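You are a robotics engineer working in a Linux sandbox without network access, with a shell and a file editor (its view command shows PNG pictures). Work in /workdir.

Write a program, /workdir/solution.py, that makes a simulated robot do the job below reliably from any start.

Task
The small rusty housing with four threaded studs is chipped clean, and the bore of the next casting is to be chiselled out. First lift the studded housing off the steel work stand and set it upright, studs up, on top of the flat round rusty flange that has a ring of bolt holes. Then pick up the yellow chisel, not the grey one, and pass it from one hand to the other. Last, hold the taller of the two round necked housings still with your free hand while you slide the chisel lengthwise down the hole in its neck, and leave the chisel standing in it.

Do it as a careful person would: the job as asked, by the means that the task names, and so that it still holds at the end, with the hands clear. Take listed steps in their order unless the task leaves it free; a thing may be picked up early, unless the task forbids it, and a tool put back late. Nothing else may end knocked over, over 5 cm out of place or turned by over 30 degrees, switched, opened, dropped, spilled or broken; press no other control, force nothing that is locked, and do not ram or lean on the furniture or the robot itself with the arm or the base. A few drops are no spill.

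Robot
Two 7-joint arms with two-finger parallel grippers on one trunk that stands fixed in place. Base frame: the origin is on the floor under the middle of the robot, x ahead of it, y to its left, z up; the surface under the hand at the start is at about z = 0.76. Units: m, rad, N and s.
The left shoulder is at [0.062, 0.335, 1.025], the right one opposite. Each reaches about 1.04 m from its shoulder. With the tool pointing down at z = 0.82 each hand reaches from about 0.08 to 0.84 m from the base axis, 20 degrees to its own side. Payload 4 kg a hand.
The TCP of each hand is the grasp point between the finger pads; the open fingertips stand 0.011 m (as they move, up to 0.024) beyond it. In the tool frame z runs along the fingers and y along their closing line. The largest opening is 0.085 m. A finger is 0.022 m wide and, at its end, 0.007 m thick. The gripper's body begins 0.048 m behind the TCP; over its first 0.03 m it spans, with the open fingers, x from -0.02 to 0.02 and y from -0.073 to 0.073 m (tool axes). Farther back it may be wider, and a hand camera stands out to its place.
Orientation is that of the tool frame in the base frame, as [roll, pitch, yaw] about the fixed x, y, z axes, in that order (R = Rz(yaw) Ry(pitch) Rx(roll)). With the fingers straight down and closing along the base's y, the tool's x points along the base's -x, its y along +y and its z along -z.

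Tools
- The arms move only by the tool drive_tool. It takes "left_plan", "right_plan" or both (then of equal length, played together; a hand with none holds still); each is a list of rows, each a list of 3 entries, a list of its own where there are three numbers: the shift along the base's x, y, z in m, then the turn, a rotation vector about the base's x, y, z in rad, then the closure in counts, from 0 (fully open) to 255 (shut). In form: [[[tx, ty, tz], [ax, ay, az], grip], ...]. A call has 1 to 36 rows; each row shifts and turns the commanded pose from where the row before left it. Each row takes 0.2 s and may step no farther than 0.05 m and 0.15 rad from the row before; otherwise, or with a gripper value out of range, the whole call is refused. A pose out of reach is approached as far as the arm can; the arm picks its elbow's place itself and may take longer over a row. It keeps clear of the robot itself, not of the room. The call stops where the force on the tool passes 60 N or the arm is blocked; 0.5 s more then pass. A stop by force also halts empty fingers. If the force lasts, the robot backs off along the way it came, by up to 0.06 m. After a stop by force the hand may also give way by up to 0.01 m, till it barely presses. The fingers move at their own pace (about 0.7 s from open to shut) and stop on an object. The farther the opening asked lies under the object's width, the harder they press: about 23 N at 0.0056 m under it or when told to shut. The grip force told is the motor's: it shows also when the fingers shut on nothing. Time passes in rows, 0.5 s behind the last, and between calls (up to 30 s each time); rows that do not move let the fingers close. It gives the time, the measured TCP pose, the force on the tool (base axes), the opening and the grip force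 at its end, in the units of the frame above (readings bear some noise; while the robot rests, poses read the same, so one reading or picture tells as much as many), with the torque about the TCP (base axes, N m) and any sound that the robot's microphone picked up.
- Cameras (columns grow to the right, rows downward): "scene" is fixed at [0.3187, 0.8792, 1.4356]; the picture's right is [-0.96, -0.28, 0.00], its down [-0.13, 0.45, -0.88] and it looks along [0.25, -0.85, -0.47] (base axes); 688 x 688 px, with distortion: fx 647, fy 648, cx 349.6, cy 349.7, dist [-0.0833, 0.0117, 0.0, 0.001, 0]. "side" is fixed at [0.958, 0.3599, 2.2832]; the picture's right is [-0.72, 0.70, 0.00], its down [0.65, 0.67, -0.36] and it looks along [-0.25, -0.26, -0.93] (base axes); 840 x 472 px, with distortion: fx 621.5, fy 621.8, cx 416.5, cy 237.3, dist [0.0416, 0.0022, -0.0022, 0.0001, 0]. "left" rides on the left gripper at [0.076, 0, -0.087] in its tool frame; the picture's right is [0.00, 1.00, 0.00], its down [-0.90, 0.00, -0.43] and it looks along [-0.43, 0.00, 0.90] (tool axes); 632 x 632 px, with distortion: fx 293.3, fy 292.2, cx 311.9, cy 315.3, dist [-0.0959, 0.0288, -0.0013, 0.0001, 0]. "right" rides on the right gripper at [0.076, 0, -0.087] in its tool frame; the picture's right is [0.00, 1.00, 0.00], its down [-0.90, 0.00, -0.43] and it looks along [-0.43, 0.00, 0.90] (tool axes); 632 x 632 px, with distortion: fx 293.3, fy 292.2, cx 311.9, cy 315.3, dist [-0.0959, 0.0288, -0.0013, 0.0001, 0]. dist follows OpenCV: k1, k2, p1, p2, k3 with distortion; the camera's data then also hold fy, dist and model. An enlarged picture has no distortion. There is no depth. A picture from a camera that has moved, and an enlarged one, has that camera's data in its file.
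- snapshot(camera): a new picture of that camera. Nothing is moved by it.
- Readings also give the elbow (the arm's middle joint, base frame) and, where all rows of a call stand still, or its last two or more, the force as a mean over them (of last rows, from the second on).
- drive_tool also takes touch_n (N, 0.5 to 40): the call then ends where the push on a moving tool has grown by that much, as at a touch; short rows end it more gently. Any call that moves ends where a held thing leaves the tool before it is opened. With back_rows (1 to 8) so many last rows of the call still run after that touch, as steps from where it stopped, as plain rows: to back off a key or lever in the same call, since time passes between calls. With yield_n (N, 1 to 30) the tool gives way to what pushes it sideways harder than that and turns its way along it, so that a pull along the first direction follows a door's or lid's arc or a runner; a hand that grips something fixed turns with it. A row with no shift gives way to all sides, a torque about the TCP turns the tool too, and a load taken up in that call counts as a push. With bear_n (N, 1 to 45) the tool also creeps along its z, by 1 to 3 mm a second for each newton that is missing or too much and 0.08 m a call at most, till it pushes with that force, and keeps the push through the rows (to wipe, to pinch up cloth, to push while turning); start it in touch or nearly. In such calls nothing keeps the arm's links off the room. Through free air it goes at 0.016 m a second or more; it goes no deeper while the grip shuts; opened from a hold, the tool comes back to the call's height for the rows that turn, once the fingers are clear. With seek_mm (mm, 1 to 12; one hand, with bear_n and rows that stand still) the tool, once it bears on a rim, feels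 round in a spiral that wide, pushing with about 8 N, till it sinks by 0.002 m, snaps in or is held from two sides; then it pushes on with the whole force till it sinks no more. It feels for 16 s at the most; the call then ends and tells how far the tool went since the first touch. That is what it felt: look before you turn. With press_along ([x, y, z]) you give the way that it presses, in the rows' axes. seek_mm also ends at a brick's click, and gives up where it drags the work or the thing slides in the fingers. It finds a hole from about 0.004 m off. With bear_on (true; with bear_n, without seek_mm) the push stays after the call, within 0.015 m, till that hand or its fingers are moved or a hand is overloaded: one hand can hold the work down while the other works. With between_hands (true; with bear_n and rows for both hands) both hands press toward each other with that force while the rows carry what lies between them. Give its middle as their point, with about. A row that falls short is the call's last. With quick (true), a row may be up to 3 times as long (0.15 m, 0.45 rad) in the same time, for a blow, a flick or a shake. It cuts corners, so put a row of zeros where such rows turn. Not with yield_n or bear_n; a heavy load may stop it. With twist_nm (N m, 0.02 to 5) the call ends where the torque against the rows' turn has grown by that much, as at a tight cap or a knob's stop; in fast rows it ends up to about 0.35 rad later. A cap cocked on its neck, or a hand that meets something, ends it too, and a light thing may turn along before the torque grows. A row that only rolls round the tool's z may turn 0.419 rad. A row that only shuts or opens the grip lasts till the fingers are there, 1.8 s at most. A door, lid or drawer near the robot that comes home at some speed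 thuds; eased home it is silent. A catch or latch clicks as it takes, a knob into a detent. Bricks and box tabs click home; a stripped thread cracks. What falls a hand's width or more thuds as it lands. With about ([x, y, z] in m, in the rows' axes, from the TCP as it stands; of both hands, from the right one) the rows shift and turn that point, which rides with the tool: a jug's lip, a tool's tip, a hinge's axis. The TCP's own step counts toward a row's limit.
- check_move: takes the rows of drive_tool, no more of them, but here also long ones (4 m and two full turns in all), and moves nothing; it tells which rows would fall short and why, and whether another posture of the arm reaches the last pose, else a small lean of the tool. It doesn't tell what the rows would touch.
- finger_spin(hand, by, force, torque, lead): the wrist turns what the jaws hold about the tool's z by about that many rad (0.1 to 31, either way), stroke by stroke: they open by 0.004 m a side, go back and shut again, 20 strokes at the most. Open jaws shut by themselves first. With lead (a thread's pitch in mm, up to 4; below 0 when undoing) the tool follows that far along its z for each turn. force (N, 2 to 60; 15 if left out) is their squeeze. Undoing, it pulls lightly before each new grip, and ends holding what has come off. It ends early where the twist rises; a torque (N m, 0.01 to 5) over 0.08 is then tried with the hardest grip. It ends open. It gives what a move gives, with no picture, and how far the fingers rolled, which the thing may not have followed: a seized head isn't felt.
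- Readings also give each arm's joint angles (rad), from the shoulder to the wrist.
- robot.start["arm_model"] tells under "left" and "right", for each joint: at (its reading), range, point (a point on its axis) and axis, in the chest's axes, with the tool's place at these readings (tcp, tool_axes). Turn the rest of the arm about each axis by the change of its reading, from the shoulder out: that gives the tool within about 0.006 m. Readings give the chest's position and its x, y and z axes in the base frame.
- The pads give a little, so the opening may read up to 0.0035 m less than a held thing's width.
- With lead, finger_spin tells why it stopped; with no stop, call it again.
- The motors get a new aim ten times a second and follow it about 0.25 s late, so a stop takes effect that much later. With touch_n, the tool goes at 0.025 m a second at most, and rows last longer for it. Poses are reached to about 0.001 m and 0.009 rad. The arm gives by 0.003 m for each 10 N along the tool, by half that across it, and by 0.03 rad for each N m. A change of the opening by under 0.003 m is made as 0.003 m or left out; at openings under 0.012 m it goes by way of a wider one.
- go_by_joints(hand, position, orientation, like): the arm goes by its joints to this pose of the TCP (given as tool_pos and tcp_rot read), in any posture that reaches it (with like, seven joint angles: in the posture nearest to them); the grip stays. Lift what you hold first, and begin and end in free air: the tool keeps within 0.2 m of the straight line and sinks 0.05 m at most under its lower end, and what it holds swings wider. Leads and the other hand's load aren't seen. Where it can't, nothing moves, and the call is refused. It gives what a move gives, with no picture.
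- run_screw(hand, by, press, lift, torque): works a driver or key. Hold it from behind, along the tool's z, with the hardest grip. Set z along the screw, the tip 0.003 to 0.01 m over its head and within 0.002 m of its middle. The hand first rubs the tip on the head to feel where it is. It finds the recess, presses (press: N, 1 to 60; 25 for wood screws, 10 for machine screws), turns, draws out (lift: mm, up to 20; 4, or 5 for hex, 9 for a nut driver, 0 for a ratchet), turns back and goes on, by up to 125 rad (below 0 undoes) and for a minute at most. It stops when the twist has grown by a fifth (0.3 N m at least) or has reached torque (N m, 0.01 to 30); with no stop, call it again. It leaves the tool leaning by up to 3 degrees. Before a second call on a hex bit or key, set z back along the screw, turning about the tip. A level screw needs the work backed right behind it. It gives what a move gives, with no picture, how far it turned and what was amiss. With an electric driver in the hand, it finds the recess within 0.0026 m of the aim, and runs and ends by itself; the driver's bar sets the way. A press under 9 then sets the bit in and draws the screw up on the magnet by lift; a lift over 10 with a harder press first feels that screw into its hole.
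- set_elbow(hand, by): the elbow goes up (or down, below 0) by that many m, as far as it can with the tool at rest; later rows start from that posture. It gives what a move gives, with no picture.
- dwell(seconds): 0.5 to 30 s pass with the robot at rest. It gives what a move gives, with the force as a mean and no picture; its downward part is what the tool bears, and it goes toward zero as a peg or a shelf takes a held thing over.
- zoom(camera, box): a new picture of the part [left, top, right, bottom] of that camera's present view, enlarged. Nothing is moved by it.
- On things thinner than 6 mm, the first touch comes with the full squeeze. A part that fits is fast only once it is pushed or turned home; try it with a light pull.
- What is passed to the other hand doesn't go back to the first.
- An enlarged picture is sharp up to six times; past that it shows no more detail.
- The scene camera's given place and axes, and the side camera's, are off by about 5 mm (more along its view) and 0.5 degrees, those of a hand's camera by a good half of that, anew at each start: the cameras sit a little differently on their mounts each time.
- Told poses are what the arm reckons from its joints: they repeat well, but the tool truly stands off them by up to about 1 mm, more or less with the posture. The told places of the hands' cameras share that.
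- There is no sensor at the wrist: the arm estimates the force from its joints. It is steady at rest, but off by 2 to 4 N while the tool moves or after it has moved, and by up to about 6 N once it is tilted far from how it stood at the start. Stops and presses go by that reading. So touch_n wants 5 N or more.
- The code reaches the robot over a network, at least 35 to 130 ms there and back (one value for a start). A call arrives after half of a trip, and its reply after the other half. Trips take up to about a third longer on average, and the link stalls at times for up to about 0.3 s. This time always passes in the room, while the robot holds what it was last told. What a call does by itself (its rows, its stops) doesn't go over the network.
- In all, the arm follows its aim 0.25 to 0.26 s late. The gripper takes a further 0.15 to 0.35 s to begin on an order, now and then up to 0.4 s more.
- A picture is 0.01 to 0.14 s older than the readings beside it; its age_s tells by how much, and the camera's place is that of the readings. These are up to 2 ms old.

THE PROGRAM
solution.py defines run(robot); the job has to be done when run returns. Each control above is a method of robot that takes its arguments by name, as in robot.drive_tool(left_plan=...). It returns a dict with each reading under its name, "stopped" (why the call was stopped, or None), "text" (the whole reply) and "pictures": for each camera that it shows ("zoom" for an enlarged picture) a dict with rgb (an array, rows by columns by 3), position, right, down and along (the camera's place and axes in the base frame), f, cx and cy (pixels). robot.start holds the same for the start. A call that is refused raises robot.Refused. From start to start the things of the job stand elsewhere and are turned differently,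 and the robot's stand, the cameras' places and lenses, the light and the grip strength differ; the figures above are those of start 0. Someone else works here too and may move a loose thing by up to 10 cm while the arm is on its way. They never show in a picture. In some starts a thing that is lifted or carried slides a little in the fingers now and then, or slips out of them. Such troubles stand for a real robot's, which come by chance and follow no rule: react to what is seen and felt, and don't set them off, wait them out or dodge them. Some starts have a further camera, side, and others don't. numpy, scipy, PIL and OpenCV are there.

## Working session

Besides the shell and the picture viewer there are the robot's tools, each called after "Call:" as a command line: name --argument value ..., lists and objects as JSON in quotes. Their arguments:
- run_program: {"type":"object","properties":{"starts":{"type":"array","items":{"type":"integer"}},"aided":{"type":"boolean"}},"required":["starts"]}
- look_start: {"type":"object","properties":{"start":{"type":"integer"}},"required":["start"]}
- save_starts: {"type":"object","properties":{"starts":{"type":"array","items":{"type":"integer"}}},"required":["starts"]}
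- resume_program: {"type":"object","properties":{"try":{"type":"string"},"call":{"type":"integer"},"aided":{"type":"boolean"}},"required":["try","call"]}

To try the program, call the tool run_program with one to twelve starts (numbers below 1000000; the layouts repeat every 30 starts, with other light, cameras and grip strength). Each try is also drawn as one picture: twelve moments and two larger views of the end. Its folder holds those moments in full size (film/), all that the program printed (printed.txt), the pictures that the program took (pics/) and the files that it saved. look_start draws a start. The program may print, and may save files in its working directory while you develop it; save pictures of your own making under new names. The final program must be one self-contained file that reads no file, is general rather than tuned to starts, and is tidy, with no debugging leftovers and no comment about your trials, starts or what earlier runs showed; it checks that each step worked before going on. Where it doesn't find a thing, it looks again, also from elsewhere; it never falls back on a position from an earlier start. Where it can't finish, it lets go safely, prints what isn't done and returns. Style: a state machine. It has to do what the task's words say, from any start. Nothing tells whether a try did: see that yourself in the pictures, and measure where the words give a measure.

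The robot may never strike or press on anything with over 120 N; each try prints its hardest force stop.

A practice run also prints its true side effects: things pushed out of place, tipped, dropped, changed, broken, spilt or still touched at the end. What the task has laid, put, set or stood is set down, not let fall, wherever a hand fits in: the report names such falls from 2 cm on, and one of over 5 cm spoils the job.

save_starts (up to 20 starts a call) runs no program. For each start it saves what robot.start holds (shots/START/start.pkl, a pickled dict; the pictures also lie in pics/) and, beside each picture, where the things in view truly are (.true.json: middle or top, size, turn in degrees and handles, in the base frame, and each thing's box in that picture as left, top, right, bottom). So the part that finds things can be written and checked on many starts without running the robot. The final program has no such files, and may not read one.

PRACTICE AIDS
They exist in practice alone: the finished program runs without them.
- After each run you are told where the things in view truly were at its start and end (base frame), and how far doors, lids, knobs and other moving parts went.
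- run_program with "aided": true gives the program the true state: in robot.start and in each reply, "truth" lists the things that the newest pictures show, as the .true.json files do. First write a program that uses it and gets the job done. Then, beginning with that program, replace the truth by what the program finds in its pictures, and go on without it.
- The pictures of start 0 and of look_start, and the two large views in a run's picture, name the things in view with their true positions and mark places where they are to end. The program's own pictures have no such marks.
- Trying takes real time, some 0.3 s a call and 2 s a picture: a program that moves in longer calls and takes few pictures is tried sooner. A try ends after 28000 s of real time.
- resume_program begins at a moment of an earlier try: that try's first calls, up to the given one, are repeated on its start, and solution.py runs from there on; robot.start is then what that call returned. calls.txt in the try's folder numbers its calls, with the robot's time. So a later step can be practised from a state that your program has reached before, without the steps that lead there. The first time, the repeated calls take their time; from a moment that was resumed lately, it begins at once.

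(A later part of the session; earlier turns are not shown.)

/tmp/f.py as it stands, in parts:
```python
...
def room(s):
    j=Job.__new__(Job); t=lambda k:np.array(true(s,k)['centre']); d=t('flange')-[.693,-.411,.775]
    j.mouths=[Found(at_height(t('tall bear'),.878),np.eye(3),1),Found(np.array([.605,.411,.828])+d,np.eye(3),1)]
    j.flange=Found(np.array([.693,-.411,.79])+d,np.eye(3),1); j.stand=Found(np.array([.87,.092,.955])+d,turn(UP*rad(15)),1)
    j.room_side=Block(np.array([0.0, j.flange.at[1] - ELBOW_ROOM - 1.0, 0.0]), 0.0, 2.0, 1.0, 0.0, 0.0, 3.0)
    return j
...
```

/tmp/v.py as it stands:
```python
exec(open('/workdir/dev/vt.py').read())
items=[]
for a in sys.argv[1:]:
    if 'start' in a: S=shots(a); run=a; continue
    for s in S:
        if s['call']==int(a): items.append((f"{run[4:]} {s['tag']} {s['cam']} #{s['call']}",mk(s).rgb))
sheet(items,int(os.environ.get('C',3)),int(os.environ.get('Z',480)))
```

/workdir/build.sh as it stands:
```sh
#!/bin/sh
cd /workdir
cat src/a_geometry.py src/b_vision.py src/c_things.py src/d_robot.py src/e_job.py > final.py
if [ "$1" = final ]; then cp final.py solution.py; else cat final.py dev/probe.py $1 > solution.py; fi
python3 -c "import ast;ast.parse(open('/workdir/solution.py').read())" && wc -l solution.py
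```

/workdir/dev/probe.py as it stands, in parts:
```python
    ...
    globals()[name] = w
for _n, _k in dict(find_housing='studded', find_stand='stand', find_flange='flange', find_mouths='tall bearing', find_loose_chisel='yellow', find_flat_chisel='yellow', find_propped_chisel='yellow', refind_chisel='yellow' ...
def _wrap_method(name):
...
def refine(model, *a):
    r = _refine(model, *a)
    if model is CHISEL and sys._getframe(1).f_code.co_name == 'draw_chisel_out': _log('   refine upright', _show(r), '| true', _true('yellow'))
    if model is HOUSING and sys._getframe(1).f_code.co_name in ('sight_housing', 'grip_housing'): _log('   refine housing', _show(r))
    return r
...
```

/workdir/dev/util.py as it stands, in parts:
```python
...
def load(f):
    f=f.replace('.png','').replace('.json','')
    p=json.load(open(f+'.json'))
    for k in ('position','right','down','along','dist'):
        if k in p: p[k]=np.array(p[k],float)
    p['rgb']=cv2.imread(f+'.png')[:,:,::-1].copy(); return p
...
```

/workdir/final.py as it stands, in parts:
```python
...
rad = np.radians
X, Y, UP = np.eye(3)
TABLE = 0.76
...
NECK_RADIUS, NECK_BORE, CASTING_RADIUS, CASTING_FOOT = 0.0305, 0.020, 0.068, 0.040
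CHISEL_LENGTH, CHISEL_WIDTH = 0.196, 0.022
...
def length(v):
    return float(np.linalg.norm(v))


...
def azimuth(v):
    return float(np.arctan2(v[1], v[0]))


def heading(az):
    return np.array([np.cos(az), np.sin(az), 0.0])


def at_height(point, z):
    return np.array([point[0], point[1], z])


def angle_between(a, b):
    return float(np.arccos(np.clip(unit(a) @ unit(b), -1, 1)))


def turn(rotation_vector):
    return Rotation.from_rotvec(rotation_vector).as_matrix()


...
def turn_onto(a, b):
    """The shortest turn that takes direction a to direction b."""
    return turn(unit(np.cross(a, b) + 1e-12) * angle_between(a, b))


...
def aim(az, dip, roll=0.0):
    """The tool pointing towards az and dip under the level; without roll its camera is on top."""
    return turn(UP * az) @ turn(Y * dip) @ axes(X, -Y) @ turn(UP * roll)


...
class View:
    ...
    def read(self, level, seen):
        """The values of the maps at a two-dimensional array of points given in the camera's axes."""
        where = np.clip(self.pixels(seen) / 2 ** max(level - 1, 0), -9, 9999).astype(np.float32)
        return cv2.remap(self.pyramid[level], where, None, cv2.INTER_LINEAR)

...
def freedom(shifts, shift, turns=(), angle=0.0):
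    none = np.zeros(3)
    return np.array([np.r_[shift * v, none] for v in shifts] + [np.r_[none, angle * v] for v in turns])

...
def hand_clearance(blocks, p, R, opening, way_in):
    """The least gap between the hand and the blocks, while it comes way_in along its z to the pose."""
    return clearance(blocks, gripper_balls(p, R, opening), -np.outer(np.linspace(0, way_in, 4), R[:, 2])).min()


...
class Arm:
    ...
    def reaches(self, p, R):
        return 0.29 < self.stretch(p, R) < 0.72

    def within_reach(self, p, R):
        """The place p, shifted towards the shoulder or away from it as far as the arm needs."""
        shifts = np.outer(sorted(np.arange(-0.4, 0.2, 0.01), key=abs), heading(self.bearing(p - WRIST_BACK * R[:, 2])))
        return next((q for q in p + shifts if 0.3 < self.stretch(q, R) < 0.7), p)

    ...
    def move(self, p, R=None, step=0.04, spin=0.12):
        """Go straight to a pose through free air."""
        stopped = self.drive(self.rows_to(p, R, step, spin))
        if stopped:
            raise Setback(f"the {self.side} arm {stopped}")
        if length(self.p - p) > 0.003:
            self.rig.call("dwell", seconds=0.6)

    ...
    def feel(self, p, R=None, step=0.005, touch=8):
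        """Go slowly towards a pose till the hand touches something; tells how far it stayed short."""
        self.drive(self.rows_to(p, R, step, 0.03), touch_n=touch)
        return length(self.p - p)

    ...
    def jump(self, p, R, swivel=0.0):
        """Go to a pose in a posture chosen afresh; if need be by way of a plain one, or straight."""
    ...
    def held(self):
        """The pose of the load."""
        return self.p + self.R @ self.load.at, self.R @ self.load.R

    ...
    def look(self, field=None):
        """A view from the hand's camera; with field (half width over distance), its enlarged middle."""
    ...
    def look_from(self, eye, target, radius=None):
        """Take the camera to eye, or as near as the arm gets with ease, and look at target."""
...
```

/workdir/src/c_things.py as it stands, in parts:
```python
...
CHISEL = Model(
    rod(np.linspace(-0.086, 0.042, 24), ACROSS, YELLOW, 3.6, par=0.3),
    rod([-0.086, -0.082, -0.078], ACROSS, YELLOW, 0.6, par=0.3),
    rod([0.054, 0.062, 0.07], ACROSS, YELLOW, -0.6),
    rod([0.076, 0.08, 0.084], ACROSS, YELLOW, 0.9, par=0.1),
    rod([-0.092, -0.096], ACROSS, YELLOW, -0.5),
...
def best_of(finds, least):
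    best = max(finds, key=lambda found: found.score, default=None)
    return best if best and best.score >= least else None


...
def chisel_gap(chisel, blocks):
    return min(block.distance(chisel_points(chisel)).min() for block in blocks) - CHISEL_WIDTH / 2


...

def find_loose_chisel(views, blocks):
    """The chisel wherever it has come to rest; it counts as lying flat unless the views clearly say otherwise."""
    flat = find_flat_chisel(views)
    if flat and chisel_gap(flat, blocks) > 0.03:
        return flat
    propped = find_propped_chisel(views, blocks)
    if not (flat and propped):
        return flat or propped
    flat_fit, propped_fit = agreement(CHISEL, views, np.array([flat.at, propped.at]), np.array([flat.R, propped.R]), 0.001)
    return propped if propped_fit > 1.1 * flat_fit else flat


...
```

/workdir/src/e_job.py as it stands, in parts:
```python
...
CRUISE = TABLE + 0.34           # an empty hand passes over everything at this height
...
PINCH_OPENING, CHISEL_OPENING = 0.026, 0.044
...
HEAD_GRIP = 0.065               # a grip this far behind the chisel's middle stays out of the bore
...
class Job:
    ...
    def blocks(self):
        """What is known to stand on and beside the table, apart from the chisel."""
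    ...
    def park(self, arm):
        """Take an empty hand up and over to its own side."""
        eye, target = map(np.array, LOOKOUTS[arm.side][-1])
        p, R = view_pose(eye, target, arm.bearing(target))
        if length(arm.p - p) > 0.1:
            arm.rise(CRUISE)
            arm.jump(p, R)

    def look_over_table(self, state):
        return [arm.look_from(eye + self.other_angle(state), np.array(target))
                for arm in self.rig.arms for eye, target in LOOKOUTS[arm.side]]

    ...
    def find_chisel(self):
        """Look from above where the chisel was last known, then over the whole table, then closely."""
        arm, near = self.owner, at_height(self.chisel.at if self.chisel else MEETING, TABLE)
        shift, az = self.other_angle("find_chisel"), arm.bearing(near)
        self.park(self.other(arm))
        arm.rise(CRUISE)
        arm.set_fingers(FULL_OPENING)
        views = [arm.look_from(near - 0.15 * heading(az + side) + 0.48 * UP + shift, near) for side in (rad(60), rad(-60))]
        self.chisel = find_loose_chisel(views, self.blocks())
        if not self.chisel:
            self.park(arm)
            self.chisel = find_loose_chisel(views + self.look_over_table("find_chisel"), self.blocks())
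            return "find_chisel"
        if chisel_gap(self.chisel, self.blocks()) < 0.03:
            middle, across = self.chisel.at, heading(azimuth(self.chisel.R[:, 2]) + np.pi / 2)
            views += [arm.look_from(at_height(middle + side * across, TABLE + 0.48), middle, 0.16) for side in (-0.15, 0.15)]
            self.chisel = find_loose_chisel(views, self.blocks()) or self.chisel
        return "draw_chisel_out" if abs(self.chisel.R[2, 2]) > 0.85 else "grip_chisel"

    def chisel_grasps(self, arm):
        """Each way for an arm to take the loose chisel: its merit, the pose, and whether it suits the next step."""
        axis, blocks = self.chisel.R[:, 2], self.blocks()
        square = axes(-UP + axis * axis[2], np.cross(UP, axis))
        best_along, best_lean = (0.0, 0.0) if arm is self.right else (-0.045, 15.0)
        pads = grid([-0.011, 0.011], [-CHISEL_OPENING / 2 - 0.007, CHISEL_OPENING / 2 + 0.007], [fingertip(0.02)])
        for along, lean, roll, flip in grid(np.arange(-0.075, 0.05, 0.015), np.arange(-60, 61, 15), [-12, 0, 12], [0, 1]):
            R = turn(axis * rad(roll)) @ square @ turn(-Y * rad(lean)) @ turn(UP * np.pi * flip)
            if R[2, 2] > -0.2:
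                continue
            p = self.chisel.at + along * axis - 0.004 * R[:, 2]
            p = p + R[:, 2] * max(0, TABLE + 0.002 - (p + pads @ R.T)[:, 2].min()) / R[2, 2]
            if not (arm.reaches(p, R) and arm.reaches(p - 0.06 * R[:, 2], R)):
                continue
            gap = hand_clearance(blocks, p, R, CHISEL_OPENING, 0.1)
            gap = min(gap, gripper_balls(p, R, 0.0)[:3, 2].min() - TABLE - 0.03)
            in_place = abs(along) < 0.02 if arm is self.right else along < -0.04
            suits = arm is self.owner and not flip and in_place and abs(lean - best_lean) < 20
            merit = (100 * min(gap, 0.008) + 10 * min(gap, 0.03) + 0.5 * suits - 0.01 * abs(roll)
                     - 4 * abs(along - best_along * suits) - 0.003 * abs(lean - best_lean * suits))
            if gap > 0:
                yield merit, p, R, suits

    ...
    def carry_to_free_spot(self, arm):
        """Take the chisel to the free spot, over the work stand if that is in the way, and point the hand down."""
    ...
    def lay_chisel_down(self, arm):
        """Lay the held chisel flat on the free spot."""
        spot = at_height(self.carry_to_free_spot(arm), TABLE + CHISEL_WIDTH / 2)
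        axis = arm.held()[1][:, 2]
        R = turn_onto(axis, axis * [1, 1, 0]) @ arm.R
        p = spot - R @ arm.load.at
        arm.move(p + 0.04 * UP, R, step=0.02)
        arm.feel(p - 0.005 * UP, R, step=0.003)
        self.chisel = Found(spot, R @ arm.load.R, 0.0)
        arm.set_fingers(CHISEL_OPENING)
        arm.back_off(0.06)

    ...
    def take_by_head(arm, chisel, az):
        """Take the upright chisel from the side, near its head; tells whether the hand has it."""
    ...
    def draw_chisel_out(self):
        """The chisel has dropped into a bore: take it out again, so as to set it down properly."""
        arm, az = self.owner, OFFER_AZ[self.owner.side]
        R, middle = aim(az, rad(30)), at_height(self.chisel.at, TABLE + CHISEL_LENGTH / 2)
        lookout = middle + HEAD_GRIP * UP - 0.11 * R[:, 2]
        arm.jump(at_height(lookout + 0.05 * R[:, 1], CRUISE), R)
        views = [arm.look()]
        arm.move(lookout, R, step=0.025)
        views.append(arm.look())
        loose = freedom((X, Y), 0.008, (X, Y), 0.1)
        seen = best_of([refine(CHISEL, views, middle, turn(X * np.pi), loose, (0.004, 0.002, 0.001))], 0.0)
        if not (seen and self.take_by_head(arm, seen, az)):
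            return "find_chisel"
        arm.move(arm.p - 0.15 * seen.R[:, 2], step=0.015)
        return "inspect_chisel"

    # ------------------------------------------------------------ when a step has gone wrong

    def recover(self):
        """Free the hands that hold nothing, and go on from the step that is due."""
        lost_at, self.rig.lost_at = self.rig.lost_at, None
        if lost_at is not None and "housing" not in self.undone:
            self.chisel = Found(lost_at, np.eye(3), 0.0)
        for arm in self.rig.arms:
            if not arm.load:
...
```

```bash
cd /workdir && python3 - <<'E'
import re
p='src/e_job.py'; s=open(p).read()
old=s[s.index("        self.chisel = find_loose_chisel(views, self.blocks())\n        if not self.chisel:\n            self.park(arm)"):s.index("    def chisel_grasps")]
new='''        self.chisel = find_standing_chisel(views, self.mouths)
        if self.chisel:
            return "draw_chisel_out"
        self.chisel = find_loose_chisel(views, self.blocks())
        if not self.chisel:
            self.park(arm)
            self.chisel = find_loose_chisel(views + self.look_over_table("find_chisel"), self.blocks())
            return "find_chisel"
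        if chisel_gap(self.chisel, self.blocks()) < 0.03:
            middle, across = self.chisel.at, heading(azimuth(self.chisel.R[:, 2]) + np.pi / 2)
            views += [arm.look_from(at_height(middle + side * across, TABLE + 0.48), middle, 0.16) for side in (-0.15, 0.15)]
            self.chisel = find_loose_chisel(views, self.blocks()) or self.chisel
        return "grip_chisel"

'''
s=s.replace(old,new)
old=s[s.index('        """Lay the held chisel flat on the free spot."""'):s.index("        arm.move(p + 0.04 * UP, R, step=0.02)\n        arm.feel(p - 0.005")]
new='''        """Lay the held chisel flat on the free spot, pointing a way that leaves the hand room."""
        spot = at_height(self.carry_to_free_spot(arm), TABLE + CHISEL_WIDTH / 2)
        axis = arm.held()[1][:, 2]
        level = turn_onto(axis, axis * [1, 1, 0]) @ arm.R
        poses = [(spot - R @ arm.load.at, R) for R in turn(np.outer(rad([0, 90, -90, 180]), UP)) @ level]
        p, R = max(poses, key=lambda pose: arm.reaches(*pose) and hand_clearance(self.blocks(), *pose, CHISEL_OPENING, 0.1) > 0.01)
        arm.jump(arm.within_reach(at_height(p, arm.p[2]), R), R)
'''
s=s.replace(old,new)
old=s[s.index("        R, middle = aim(az, rad(30)), at_height(self.chisel.at, TABLE + CHISEL_LENGTH / 2)"):s.index("    # ------------------------------------------------------------ when a step has gone wrong")]
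new='''        R = aim(az, rad(30))
        lookout = self.chisel.at + HEAD_GRIP * UP - 0.11 * R[:, 2]
        arm.jump(at_height(lookout + 0.05 * R[:, 1], CRUISE), R)
        views = [arm.look()]
        arm.move(lookout, R, step=0.025)
        seen = find_standing_chisel(views + [arm.look()], self.mouths)
        if not (seen and self.take_by_head(arm, seen, az)):
            return "find_chisel"
        arm.move(arm.p + 0.15 * UP, step=0.015)
        return "hold_casting" if arm is self.left else "move_chisel_clear"

'''
s=s.replace(old,new)
open(p,'w').write(s)
p='src/c_things.py'; s=open(p).read()
s=s.replace('''def find_loose_chisel(views, blocks):''','''def find_standing_chisel(views, mouths):
    """The chisel standing edge down in one of the bores."""
    loose, finds = freedom((X, Y), 0.005, (X, Y), 0.08), []
    for mouth in mouths:
        found = refine(CHISEL, views, at_height(mouth.at, TABLE + CHISEL_LENGTH / 2), turn(X * np.pi), loose, (0.004, 0.002, 0.001))
        if length((found.at - mouth.at)[:2]) < NECK_RADIUS and angle_between(found.R[:, 2], -UP) < rad(25):
            finds.append(found)
    return best_of(finds, 0.6)


def find_loose_chisel(views, blocks):''')
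open(p,'w').write(s)
p='dev/probe.py'; s=open(p).read()
s=s.replace("find_loose_chisel='yellow',","find_loose_chisel='yellow', find_standing_chisel='yellow',")
open(p,'w').write(s)
E
python3 dev/mkinject.py 1:insert_chisel:1:1.0 3:insert_chisel:2:1.0 4:insert_chisel:3:0.5 9:insert_chisel:3:0.2 6:raise_chisel:2:0.5 7:raise_chisel:2:1.0 8:hold_casting:2:1.0 10:insert_chisel:1:0.5 && ./build.sh dev/inject.py
```

```text
1482 solution.py
```

Call:
run_program --starts '[1,3,4,9,6,7,8,10]' --aided true

```text
start 1: the program ran to its end; ended at 271 s after 128 calls; force stops 0; side effects: none; picture: runs/022_start1/film.png
truly, at the start (base frame, m): studded suction housing middle [0.873, 0.053, 1.022], turned -87.0 degrees; adapter flange middle [0.693, -0.411, 0.775], turned -82.0 degrees; yellow cold chisel middle [0.465, -0.378, 0.771], turned -3.0 degrees; tall bearing housing middle [0.744, 0.363, 0.819], turned -65.0 degrees; tall housing bush top [0.744, 0.363, 0.76], turned -90.0 degrees
truly, at the end (base frame, m): studded suction housing middle [0.695, -0.411, 0.827], turned -150.0 degrees; adapter flange middle [0.693, -0.411, 0.775], turned -82.0 degrees; yellow cold chisel middle [0.74, 0.354, 0.857], turned 51.0 degrees; tall bearing housing middle [0.743, 0.36, 0.819], turned -67.0 degrees; tall housing bush top [0.743, 0.36, 0.76], turned -92.0 degrees; scale flake middle [0.806, 0.182, 0.967], turned -70.0 degrees; short bearing housing middle [0.605, 0.411, 0.794], turned -43.0 degrees; steel work stand middle [0.87, 0.092, 0.892], turned -75.0 degrees; rust flake middle [0.551, 0.669, 0.762], turned 103.0 degrees; rust flake middle [1.013, 0.314, 0.762], turned 87.0 degrees
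truly, parts that move: lattice gate turns from 32 (shut) to -35 (open) degrees: 0 at the start, 0 to 0 on the way, 0 at the end; slatted gate leaf turns from 0 (shut) to 170 (open) degrees: 0 at the start, 0 to 0 on the way, 0 at the end
INJECT insert_chisel left [0.7439, 0.3623, 1.0876]
185.8 insert_chisel: the chisel slipped out of the left hand
270.7 The job is done.
repeats {'hold_casting': 2, 'insert_chisel': 2}

start 3: the program ran to its end; ended at 324 s after 145 calls; force stops 0; side effects: none; picture: runs/022_start3/film.png
truly, at the start (base frame, m): studded suction housing middle [0.872, 0.003, 1.022], turned -87.0 degrees; adapter flange middle [0.693, -0.461, 0.775], turned -82.0 degrees; yellow cold chisel middle [0.48, -0.324, 0.771], turned -7.0 degrees; tall bearing housing middle [0.744, 0.313, 0.819], turned -65.0 degrees; tall housing bush top [0.744, 0.313, 0.76], turned -90.0 degrees
truly, at the end (base frame, m): studded suction housing middle [0.699, -0.459, 0.827], turned -175.0 degrees; adapter flange middle [0.693, -0.461, 0.775], turned -82.0 degrees; yellow cold chisel middle [0.739, 0.304, 0.858], turned 45.0 degrees; tall bearing housing middle [0.741, 0.311, 0.819], turned -68.0 degrees; tall housing bush top [0.741, 0.311, 0.76], turned -93.0 degrees; scale flake middle [0.806, 0.132, 0.967], turned -70.0 degrees; short bearing housing middle [0.605, 0.361, 0.794], turned -43.0 degrees; scale flake middle [0.848, 0.138, 0.967], turned 20.0 degrees; steel work stand middle [0.87, 0.042, 0.892], turned -75.0 degrees; rust flake middle [0.551, 0.619, 0.762], turned 103.0 degrees; rust flake middle [1.013, 0.264, 0.762], turned 87.0 degrees
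truly, parts that move: lattice gate turns from 32 (shut) to -35 (open) degrees: 0 at the start, 0 to 0 on the way, 0 at the end; slatted gate leaf turns from 0 (shut) to 170 (open) degrees: 0 at the start, 0 to 0 on the way, 0 at the end
INJECT insert_chisel left [0.7434, 0.3103, 1.0488]
235.1 insert_chisel: the chisel slipped out of the left hand
323.2 The job is done.
repeats {'grip_chisel': 2, 'find_chisel': 2, 'hold_casting': 2, 'insert_chisel': 2}

start 4: the program ran to its end; ended at 279 s after 132 calls; force stops 0; side effects: none; picture: runs/022_start4/film.png
truly, at the start (base frame, m): studded suction housing middle [0.872, 0.003, 1.022], turned -87.0 degrees; adapter flange middle [0.693, -0.461, 0.775], turned -82.0 degrees; yellow cold chisel middle [0.564, -0.242, 0.771], turned 172.0 degrees; tall bearing housing middle [0.744, 0.313, 0.819], turned -65.0 degrees; tall housing bush top [0.744, 0.313, 0.76], turned -90.0 degrees
truly, at the end (base frame, m): studded suction housing middle [0.694, -0.461, 0.827], turned -130.0 degrees; adapter flange middle [0.693, -0.461, 0.775], turned -82.0 degrees; yellow cold chisel middle [0.748, 0.316, 0.858], turned -136.0 degrees; tall bearing housing middle [0.743, 0.311, 0.819], turned -65.0 degrees; scale flake middle [0.806, 0.132, 0.967], turned -70.0 degrees; short bearing housing middle [0.605, 0.361, 0.794], turned -43.0 degrees; scale flake middle [0.848, 0.138, 0.967], turned 20.0 degrees; steel work stand middle [0.87, 0.042, 0.892], turned -75.0 degrees; rust flake middle [0.551, 0.619, 0.762], turned 103.0 degrees; rust flake middle [1.013, 0.264, 0.762], turned 87.0 degrees
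truly, parts that move: lattice gate turns from 32 (shut) to -35 (open) degrees: 0 at the start, 0 to 0 on the way, 0 at the end; slatted gate leaf turns from 0 (shut) to 170 (open) degrees: 0 at the start, 0 to 0 on the way, 0 at the end
INJECT insert_chisel left [0.7442, 0.3134, 0.9924]
190.2 insert_chisel: the chisel slipped out of the left hand
278.9 The job is done.
repeats {'hold_casting': 2, 'insert_chisel': 2}

start 9: the program ran to its end; ended at 276 s after 132 calls; force stops 0; side effects: none; picture: runs/022_start9/film.png
truly, at the start (base frame, m): studded suction housing middle [0.922, 0.003, 1.022], turned -87.0 degrees; adapter flange middle [0.743, -0.461, 0.775], turned -82.0 degrees; yellow cold chisel middle [0.635, -0.084, 0.771], turned 104.0 degrees; tall bearing housing middle [0.794, 0.313, 0.819], turned -65.0 degrees; tall housing bush top [0.794, 0.313, 0.76], turned -90.0 degrees
truly, at the end (base frame, m): studded suction housing middle [0.747, -0.46, 0.827], turned -150.0 degrees; adapter flange middle [0.743, -0.461, 0.775], turned -82.0 degrees; yellow cold chisel middle [0.788, 0.306, 0.857], turned 35.0 degrees; tall bearing housing middle [0.792, 0.312, 0.819], turned -64.0 degrees; tall housing bush top [0.792, 0.312, 0.76], turned -89.0 degrees; scale flake middle [0.856, 0.132, 0.967], turned -70.0 degrees; short bearing housing middle [0.655, 0.361, 0.794], turned -43.0 degrees; scale flake middle [0.898, 0.138, 0.967], turned 20.0 degrees; steel work stand middle [0.92, 0.042, 0.892], turned -75.0 degrees; rust flake middle [0.601, 0.619, 0.762], turned 103.0 degrees; rust flake middle [1.063, 0.264, 0.762], turned 87.0 degrees
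truly, parts that move: lattice gate turns from 32 (shut) to -35 (open) degrees: 0 at the start, 0 to 0 on the way, 0 at the end; slatted gate leaf turns from 0 (shut) to 170 (open) degrees: 0 at the start, 0 to 0 on the way, 0 at the end
INJECT insert_chisel left [0.7935, 0.3089, 1.0288]
189.6 insert_chisel: the chisel slipped out of the left hand
275.3 The job is done.
repeats {'hold_casting': 2, 'insert_chisel': 2}

start 6: the program ran to its end; ended at 238 s after 116 calls; force stops 0; side effects: none; picture: runs/022_start6/film.png
truly, at the start (base frame, m): studded suction housing middle [0.872, 0.003, 1.022], turned -87.0 degrees; adapter flange middle [0.693, -0.461, 0.775], turned -82.0 degrees; yellow cold chisel middle [0.537, -0.222, 0.771], turned 179.0 degrees; tall bearing housing middle [0.744, 0.313, 0.819], turned -65.0 degrees; tall housing bush top [0.744, 0.313, 0.76], turned -90.0 degrees
truly, at the end (base frame, m): studded suction housing middle [0.696, -0.459, 0.827], turned -135.0 degrees; adapter flange middle [0.693, -0.461, 0.775], turned -82.0 degrees; yellow cold chisel middle [0.748, 0.317, 0.858], turned -137.0 degrees; tall bearing housing middle [0.741, 0.314, 0.819], turned -65.0 degrees; tall housing bush top [0.741, 0.314, 0.76], turned -90.0 degrees; scale flake middle [0.806, 0.132, 0.967], turned -70.0 degrees; short bearing housing middle [0.605, 0.361, 0.794], turned -43.0 degrees; scale flake middle [0.848, 0.138, 0.967], turned 20.0 degrees; steel work stand middle [0.87, 0.042, 0.892], turned -75.0 degrees; rust flake middle [0.551, 0.619, 0.762], turned 103.0 degrees; rust flake middle [1.013, 0.264, 0.762], turned 87.0 degrees
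truly, parts that move: lattice gate turns from 32 (shut) to -35 (open) degrees: 0 at the start, 0 to 0 on the way, 0 at the end; slatted gate leaf turns from 0 (shut) to 170 (open) degrees: 0 at the start, 0 to 0 on the way, 0 at the end
INJECT raise_chisel right [0.5112, 0.0415, 0.9341]
142.0 raise_chisel: the chisel slipped out of the right hand
237.7 The job is done.
repeats {'grip_chisel': 2, 'raise_chisel': 2}

start 7: the program ran to its end; ended at 207 s after 113 calls; force stops 0; side effects: yellow chisel is still touched; picture: runs/022_start7/film.png
truly, at the start (base frame, m): studded suction housing middle [0.873, 0.103, 1.022], turned -87.0 degrees; adapter flange middle [0.693, -0.361, 0.775], turned -82.0 degrees; yellow cold chisel middle [0.425, -0.169, 0.771], turned -116.0 degrees; tall bearing housing middle [0.744, 0.413, 0.819], turned -65.0 degrees; tall housing bush top [0.744, 0.413, 0.76], turned -90.0 degrees
truly, at the end (base frame, m): studded suction housing middle [0.695, -0.362, 0.827], turned -171.0 degrees; adapter flange middle [0.693, -0.361, 0.775], turned -82.0 degrees; yellow cold chisel middle [0.493, 0.0, 1.037], turned -133.0 degrees; tall bearing housing middle [0.744, 0.413, 0.819], turned -65.0 degrees; tall housing bush top [0.744, 0.413, 0.76], turned -90.0 degrees; rust flake middle [0.637, 0.055, 0.761], turned -48.0 degrees; rust flake middle [0.672, 0.012, 0.761], turned 111.0 degrees; rust flake middle [0.681, 0.072, 0.761], turned -23.0 degrees; rust flake middle [0.672, 0.139, 0.761], turned 178.0 degrees; steel work stand middle [0.87, 0.142, 0.892], turned -75.0 degrees; rust flake middle [0.721, 0.035, 0.761], turned 44.0 degrees; rust flake middle [0.713, -0.029, 0.761], turned -115.0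 degrees; rust flake middle [0.714, 0.106, 0.761], turned -90.0 degrees; short bearing housing middle [0.605, 0.461, 0.794], turned -43.0 degrees; rust flake middle [0.761, -0.065, 0.761], turned 19.0 degrees; brass slug middle [0.74, -0.157, 0.761], turned -90.0 degrees
truly, parts that move: lattice gate turns from 32 (shut) to -35 (open) degrees: 0 at the start, 0 to 0 on the way, 0 at the end; slatted gate leaf turns from 0 (shut) to 170 (open) degrees: 0 at the start, 0 to 0 on the way, 0 at the end
INJECT raise_chisel right [0.538, 0.048, 0.9474]
183.9 Giving up: inspect_chisel does not succeed.
207.3 the chisel slipped out of the right hand
207.3 Not done: pass the yellow chisel from hand to hand.
207.3 Not done: stand the chisel in the tall housing's bore.
repeats {'inspect_chisel': 12}

start 8: the program ran to its end; ended at 343 s after 158 calls; force stops 0; side effects: none; picture: runs/022_start8/film.png
truly, at the start (base frame, m): studded suction housing middle [0.873, 0.053, 1.022], turned -87.0 degrees; adapter flange middle [0.693, -0.411, 0.775], turned -82.0 degrees; yellow cold chisel middle [0.493, -0.124, 0.771], turned 1.0 degrees; tall bearing housing middle [0.744, 0.363, 0.819], turned -65.0 degrees; tall housing bush top [0.744, 0.363, 0.76], turned -90.0 degrees
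truly, at the end (base frame, m): studded suction housing middle [0.694, -0.412, 0.827], turned -136.0 degrees; adapter flange middle [0.693, -0.411, 0.775], turned -82.0 degrees; yellow cold chisel middle [0.558, 0.053, 0.771], turned 135.0 degrees; tall bearing housing middle [0.745, 0.363, 0.819], turned -65.0 degrees; tall housing bush top [0.745, 0.363, 0.76], turned -90.0 degrees; lattice gate middle [0.476, -0.636, 1.183], turned to 0.0 degrees (shut 32.0, open -35.0); slatted gate leaf middle [0.364, -0.691, 1.186], turned to 0.0 degrees (shut 0.0, open 170.0); short bearing housing middle [0.604, 0.411, 0.794], turned -43.0 degrees
truly, parts that move: lattice gate turns from 32 (shut) to -35 (open) degrees: 0 at the start, 0 to 0 on the way, 0 at the end; slatted gate leaf turns from 0 (shut) to 170 (open) degrees: 0 at the start, 0 to 0 on the way, 0 at the end
INJECT hold_casting left [0.6808, 0.4254, 1.0892]
180.2 hold_casting: the chisel slipped out of the left hand
300.8 Giving up: inspect_chisel does not succeed.
342.8 Not done: stand the chisel in the tall housing's bore.
repeats {'grip_chisel': 2, 'raise_chisel': 2, 'inspect_chisel': 12}

start 10: the program ran to its end; ended at 414 s after 194 calls; force stops 0; side effects: none; picture: runs/022_start10/film.png
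truly, at the start (base frame, m): studded suction housing middle [0.873, 0.053, 1.022], turned -87.0 degrees; adapter flange middle [0.693, -0.411, 0.775], turned -82.0 degrees; yellow cold chisel middle [0.454, -0.299, 0.771], turned 130.0 degrees; tall bearing housing middle [0.744, 0.363, 0.819], turned -65.0 degrees; tall housing bush top [0.744, 0.363, 0.76], turned -90.0 degrees
truly, at the end (base frame, m): studded suction housing middle [0.697, -0.411, 0.827], turned -148.0 degrees; adapter flange middle [0.693, -0.411, 0.775], turned -82.0 degrees; yellow cold chisel middle [0.747, 0.357, 0.858], turned 134.0 degrees; tall bearing housing middle [0.741, 0.361, 0.819], turned -70.0 degrees; tall housing bush top [0.741, 0.361, 0.76], turned -95.0 degrees; short bearing housing middle [0.605, 0.411, 0.794], turned -43.0 degrees; rust flake middle [0.551, 0.669, 0.762], turned 103.0 degrees; steel work stand middle [0.87, 0.092, 0.892], turned -75.0 degrees; rust flake middle [1.013, 0.314, 0.762], turned 87.0 degrees
truly, parts that move: lattice gate turns from 32 (shut) to -35 (open) degrees: 0 at the start, 0 to 0 on the way, 0 at the end; slatted gate leaf turns from 0 (shut) to 170 (open) degrees: 0 at the start, 0 to 0 on the way, 0 at the end
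177.4 raise_chisel: the chisel slipped out of the right hand
206.9 grip_chisel: the chisel slipped out of the right hand
INJECT insert_chisel left [0.706, 0.4011, 1.0875]
289.4 insert_chisel: the chisel slipped out of the left hand
413.9 The job is done.
repeats {'grip_chisel': 5, 'find_chisel': 4, 'raise_chisel': 3, 'recover': 3, 'inspect_chisel': 2, 'hold_casting': 2, 'insert_chisel': 2}
```

```bash
cd /workdir && ./lg 022_start7 "== raise_chisel" 18 | cut -c1-200; ./lg 022_start7 "== give_up" 18 | cut -c1-200; echo; ./lg 022_start8 INJECT 52 | cut -c1-200; ./lg 022_start8 "== give_up" 18 | cut -c1-200
```

```text
== raise_chisel
#54 132.7 drive[8] right [0.521,0.032,0.919] F[-0.8,0.6,-2.8] w0.022  
#55 134.9 go_by right [0.522,0.033,0.92] F[0.1,0.4,-2.6] w0.022  
INJECT
#59 144.7 drive[18] right [0.538,0.048,0.948] F[-0.8,-1.0,0.6] w0.0208  
== inspect_chisel
#60 145.5 drive[1] left [0.455,0.462,1.166] F[1.3,-0.4,-0.2] w0.0852  
#61 151.5 go_by left [0.47,0.136,1.058] F[3.1,1.2,2.0] w0.0852  
   sight_chisel -> False held [(([0.548,0.058,0.948]),([ 0.,-0.,-1.]),'in tool',([0.001,0.   ,0.015]),([-1., 0., 0.]))] | true [0.53,0.04,0.854] y45.0 t107
== inspect_chisel
#64 153.2 drive[1] left [0.47,0.136,1.058] F[3.2,1.1,2.0] w0.0852  
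#65 154.3 go_by left [0.45,0.148,1.067] F[3.9,0.9,0.8] w0.0852  
   sight_chisel -> False held [(([0.548,0.058,0.948]),([ 0.,-0.,-1.]),'in tool',([0.001,0.   ,0.015]),([-1., 0., 0.]))] | true [0.53,0.04,0.854] y45.0 t107
== inspect_chisel
#68 155.9 drive[1] left [0.45,0.148,1.067] F[3.9,1.1,0.9] w0.0852  
#69 157.3 go_by left [0.48,0.12,1.049] F[2.4,-0.5,-0.6] w0.0852  
   sight_chisel -> False held [(([0.548,0.058,0.948]),([ 0.01,-0.  ,-1.  ]),'in tool',([0.001,0.   ,0.015]),([-1., 0., 0.]))] | true [0.53,0.04,0.854] y45.0 t107
== inspect_chisel
== give_up
#108 185.7 drive[1] left [0.48,0.121,1.049] F[1.1,1.1,1.4] w0.0852  
#109 187.4 drive[5] left [0.481,0.209,1.091] F[2.6,-0.5,-0.2] w0.0852  
#110 194.8 go_by left [0.454,0.463,1.166] F[-0.1,1.6,-0.7] w0.0852  
#111 196.2 drive[4] right [0.539,0.048,1.1] F[0.3,-0.8,-6.6] w0.0208  
#112 197.1 drive[1] right [0.521,0.032,1.1] F[2.4,-0.1,-5.9] w0.0208  
#113 207.3 go_by right [0.522,0.032,1.1] F[-0.9,2.2,-3.9] w0.0156  
PRINT the chisel slipped out of the right hand
PRINT Not done: pass the yellow chisel from hand to hand.
PRINT Not done: stand the chisel in the tall housing's bore.

INJECT
#71 180.2 drive[14] left [0.68,0.425,1.09] F[-0.1,-0.5,0.0] w0.0  
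PRINT hold_casting: the chisel slipped out of the left hand
== recover
#72 181.5 drive[1] right [0.506,0.016,0.947] F[4.2,1.0,1.3] w0.0851  
#73 182.7 drive[3] right [0.558,-0.011,0.946] F[2.3,0.5,1.5] w0.0851  
#74 184.1 drive[4] right [0.558,-0.012,1.1] F[4.3,-0.5,0.9] w0.0851  
== find_chisel
#75 191.4 go_by right [0.438,-0.368,1.168] F[2.4,-0.1,0.1] w0.0851  
#76 193.0 drive[1] left [0.68,0.425,1.09] F[0.9,-1.8,-1.6] w0.0848  
#77 200.0 go_by left [0.607,0.312,1.13] F[1.4,0.2,-1.1] w0.0848  
#79 205.3 go_by left [0.577,0.512,1.129] F[2.5,-0.2,-0.9] w0.0848  
   find_standing_chisel -> None | true [0.664,0.358,0.797] y69.0 t33 
   find_flat_chisel -> [0.667 0.354 0.771] z[0.37 0.93 0.  ] s2.70 | true [0.664,0.358,0.797] y69.0 t33 
   find_propped_chisel -> [0.664 0.353 0.8  ] z[0.36 0.9  0.25] s3.96 | true [0.664,0.358,0.797] y69.0 t33 
   find_loose_chisel -> [0.664 0.353 0.8  ] z[0.36 0.9  0.25] s3.96 | true [0.664,0.358,0.797] y69.0 t33 
#81 216.1 go_by left [0.693,0.312,1.137] F[0.7,0.9,0.4] w0.0848  
#83 220.1 go_by left [0.528,0.395,1.126] F[1.2,0.1,-0.9] w0.0848  
   find_flat_chisel -> [0.671 0.353 0.771] z[ 0.43  0.9  -0.  ] s3.05 | true [0.664,0.358,0.797] y69.0 t33 
   find_propped_chisel -> [0.664 0.352 0.796] z[0.36 0.9  0.25] s3.84 | true [0.664,0.358,0.797] y69.0 t33 
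   find_loose_chisel -> [0.664 0.352 0.796] z[0.36 0.9  0.25] s3.84 | true [0.664,0.358,0.797] y69.0 t33 
== grip_chisel
#85 238.6 go_by left [0.617,0.233,1.1] F[0.8,1.9,-0.5] w0.0848  
#86 240.2 drive[1] left [0.617,0.233,1.1] F[0.8,1.9,-0.4] w0.0449  
#87 242.0 drive[6] left [0.618,0.238,0.866] F[1.0,2.1,0.2] w0.0449  
   refind_chisel -> [0.661 0.362 0.796] z[0.33 0.91 0.25] s2.30 | true [0.664,0.358,0.797] y69.0 t33 
#89 243.8 drive[3] left [0.627,0.27,0.823] F[1.5,-0.2,0.7] w0.0449  
#90 246.0 drive[8] touch left [0.634,0.288,0.788] F[2.6,0.4,-0.3] w0.0449  
   refind_chisel -> [0.663 0.368 0.796] z[0.32 0.91 0.25] s1.38 | true [0.664,0.358,0.797] y69.0 t33 
   chisel_still_there -> True | true [0.664,0.358,0.797] y69.0 t33 
#92 248.4 drive[1] left [0.635,0.287,0.789] F[4.0,-0.2,-0.1] w0.0241  
#93 251.2 drive[10] left [0.608,0.19,0.89] F[-0.3,0.5,-3.9] w0.0221  
#94 252.1 drive[2] left [0.608,0.191,0.944] F[1.8,1.6,-5.4] w0.0221  
== raise_chisel
#95 253.5 drive[4] left [0.608,0.191,1.1] F[1.2,-0.5,-5.4] w0.0221  
#96 255.1 drive[5] left [0.522,0.088,1.1] F[1.8,0.1,-4.3] w0.0221  
#97 256.9 drive[6] left [0.522,0.087,0.944] F[0.3,0.6,-4.9] w0.0221  
#98 260.1 go_by left [0.522,0.088,0.943] F[1.3,0.2,-4.1] w0.0221  
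#99 263.9 drive[15] left [0.541,0.071,1.027] F[-0.1,2.5,-7.1] w0.0221  
== inspect_chisel
#100 264.6 drive[1] right [0.438,-0.368,1.168] F[1.8,-0.3,-1.1] w0.0851  
#101 270.0 go_by right [0.451,-0.004,1.068] F[3.3,-0.5,-0.6] w0.0851  
   sight_chisel -> False held [(([0.55 ,0.061,0.948]),([-0.01,-0.01,-1.  ]),'in tool',([-0.073, 0.   , 0.033]),([-0.97, 0.01, 0.26]))] | true [0.578,0.035,0.96] y-45.0 t111
== inspect_chisel
#104 271.7 drive[1] right [0.452,-0.004,1.068] F[3.3,-0.5,-0.6] w0.0851  
#105 273.1 go_by right [0.482,-0.032,1.049] F[2.2,1.3,1.2] w0.0851  
   sight_chisel -> False held [(([0.55 ,0.061,0.948]),([-0.01,-0.01,-1.  ]),'in tool',([-0.073, 0.   , 0.033]),([-0.97, 0.01, 0.26]))] | true [0.578,0.036,0.96] y-45.0 t111
== inspect_chisel
#108 274.8 drive[1] right [0.482,-0.031,1.05] F[2.1,1.3,1.2] w0.0851  
#109 275.8 go_by right [0.473,-0.017,1.059] F[2.1,0.5,0.6] w0.0851  
   sight_chisel -> False held [(([0.55 ,0.061,0.948]),([-0.01,-0.01,-1.  ]),'in tool',([-0.073, 0.   , 0.033]),([-0.97, 0.01, 0.26]))] | true [0.577,0.036,0.96] y-45.0 t111
== inspect_chisel
== give_up
#144 302.6 drive[1] right [0.481,-0.032,1.049] F[2.0,0.5,0.8] w0.0851  
#145 304.7 drive[4] right [0.486,-0.08,1.091] F[2.1,0.4,0.3] w0.0851  
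#146 311.1 go_by right [0.437,-0.367,1.168] F[1.4,-0.3,-0.5] w0.0851  
#147 312.1 drive[2] left [0.541,0.07,1.101] F[0.1,1.8,-5.0] w0.0221  
#148 312.8 drive[1] left [0.521,0.088,1.1] F[0.5,0.4,-6.5] w0.0221  
#149 319.9 go_by left [0.522,0.088,1.1] F[0.2,0.5,-6.8] w0.0221  
#150 321.8 go_by left [0.496,0.073,1.1] F[0.8,0.7,-4.0] w0.0221  
#151 325.8 drive[16] left [0.605,0.005,0.824] F[2.2,0.3,-2.6] w0.0221  
#152 329.7 drive[16] touch left [0.606,0.005,0.787] F[0.5,-0.5,0.0] w0.0221  TOUCH16
#153 330.9 drive[1] left [0.606,0.005,0.786] F[0.3,0.5,-0.2] w0.0449  
#154 333.9 drive[3] left [0.616,-0.004,0.844] F[3.7,-0.2,0.4] w0.0449  
#155 335.5 drive[1] left [0.616,-0.004,0.844] F[3.6,-0.4,0.3] w0.0709  
#156 337.2 drive[6] left [0.559,0.026,0.941] F[1.5,0.2,-0.6] w0.0709  
#157 338.9 drive[5] left [0.492,0.07,1.101] F[2.0,1.2,-0.1] w0.0709  
#158 342.8 go_by left [0.454,0.462,1.166] F[1.9,1.5,-1.3] w0.0709  
PRINT Not done: stand the chisel in the tall housing's bore.
```

```bash
cd /workdir && python3 /tmp/v.py 022_start7 62 63 022_start8 91 102 103
```

```text
(no output)
```

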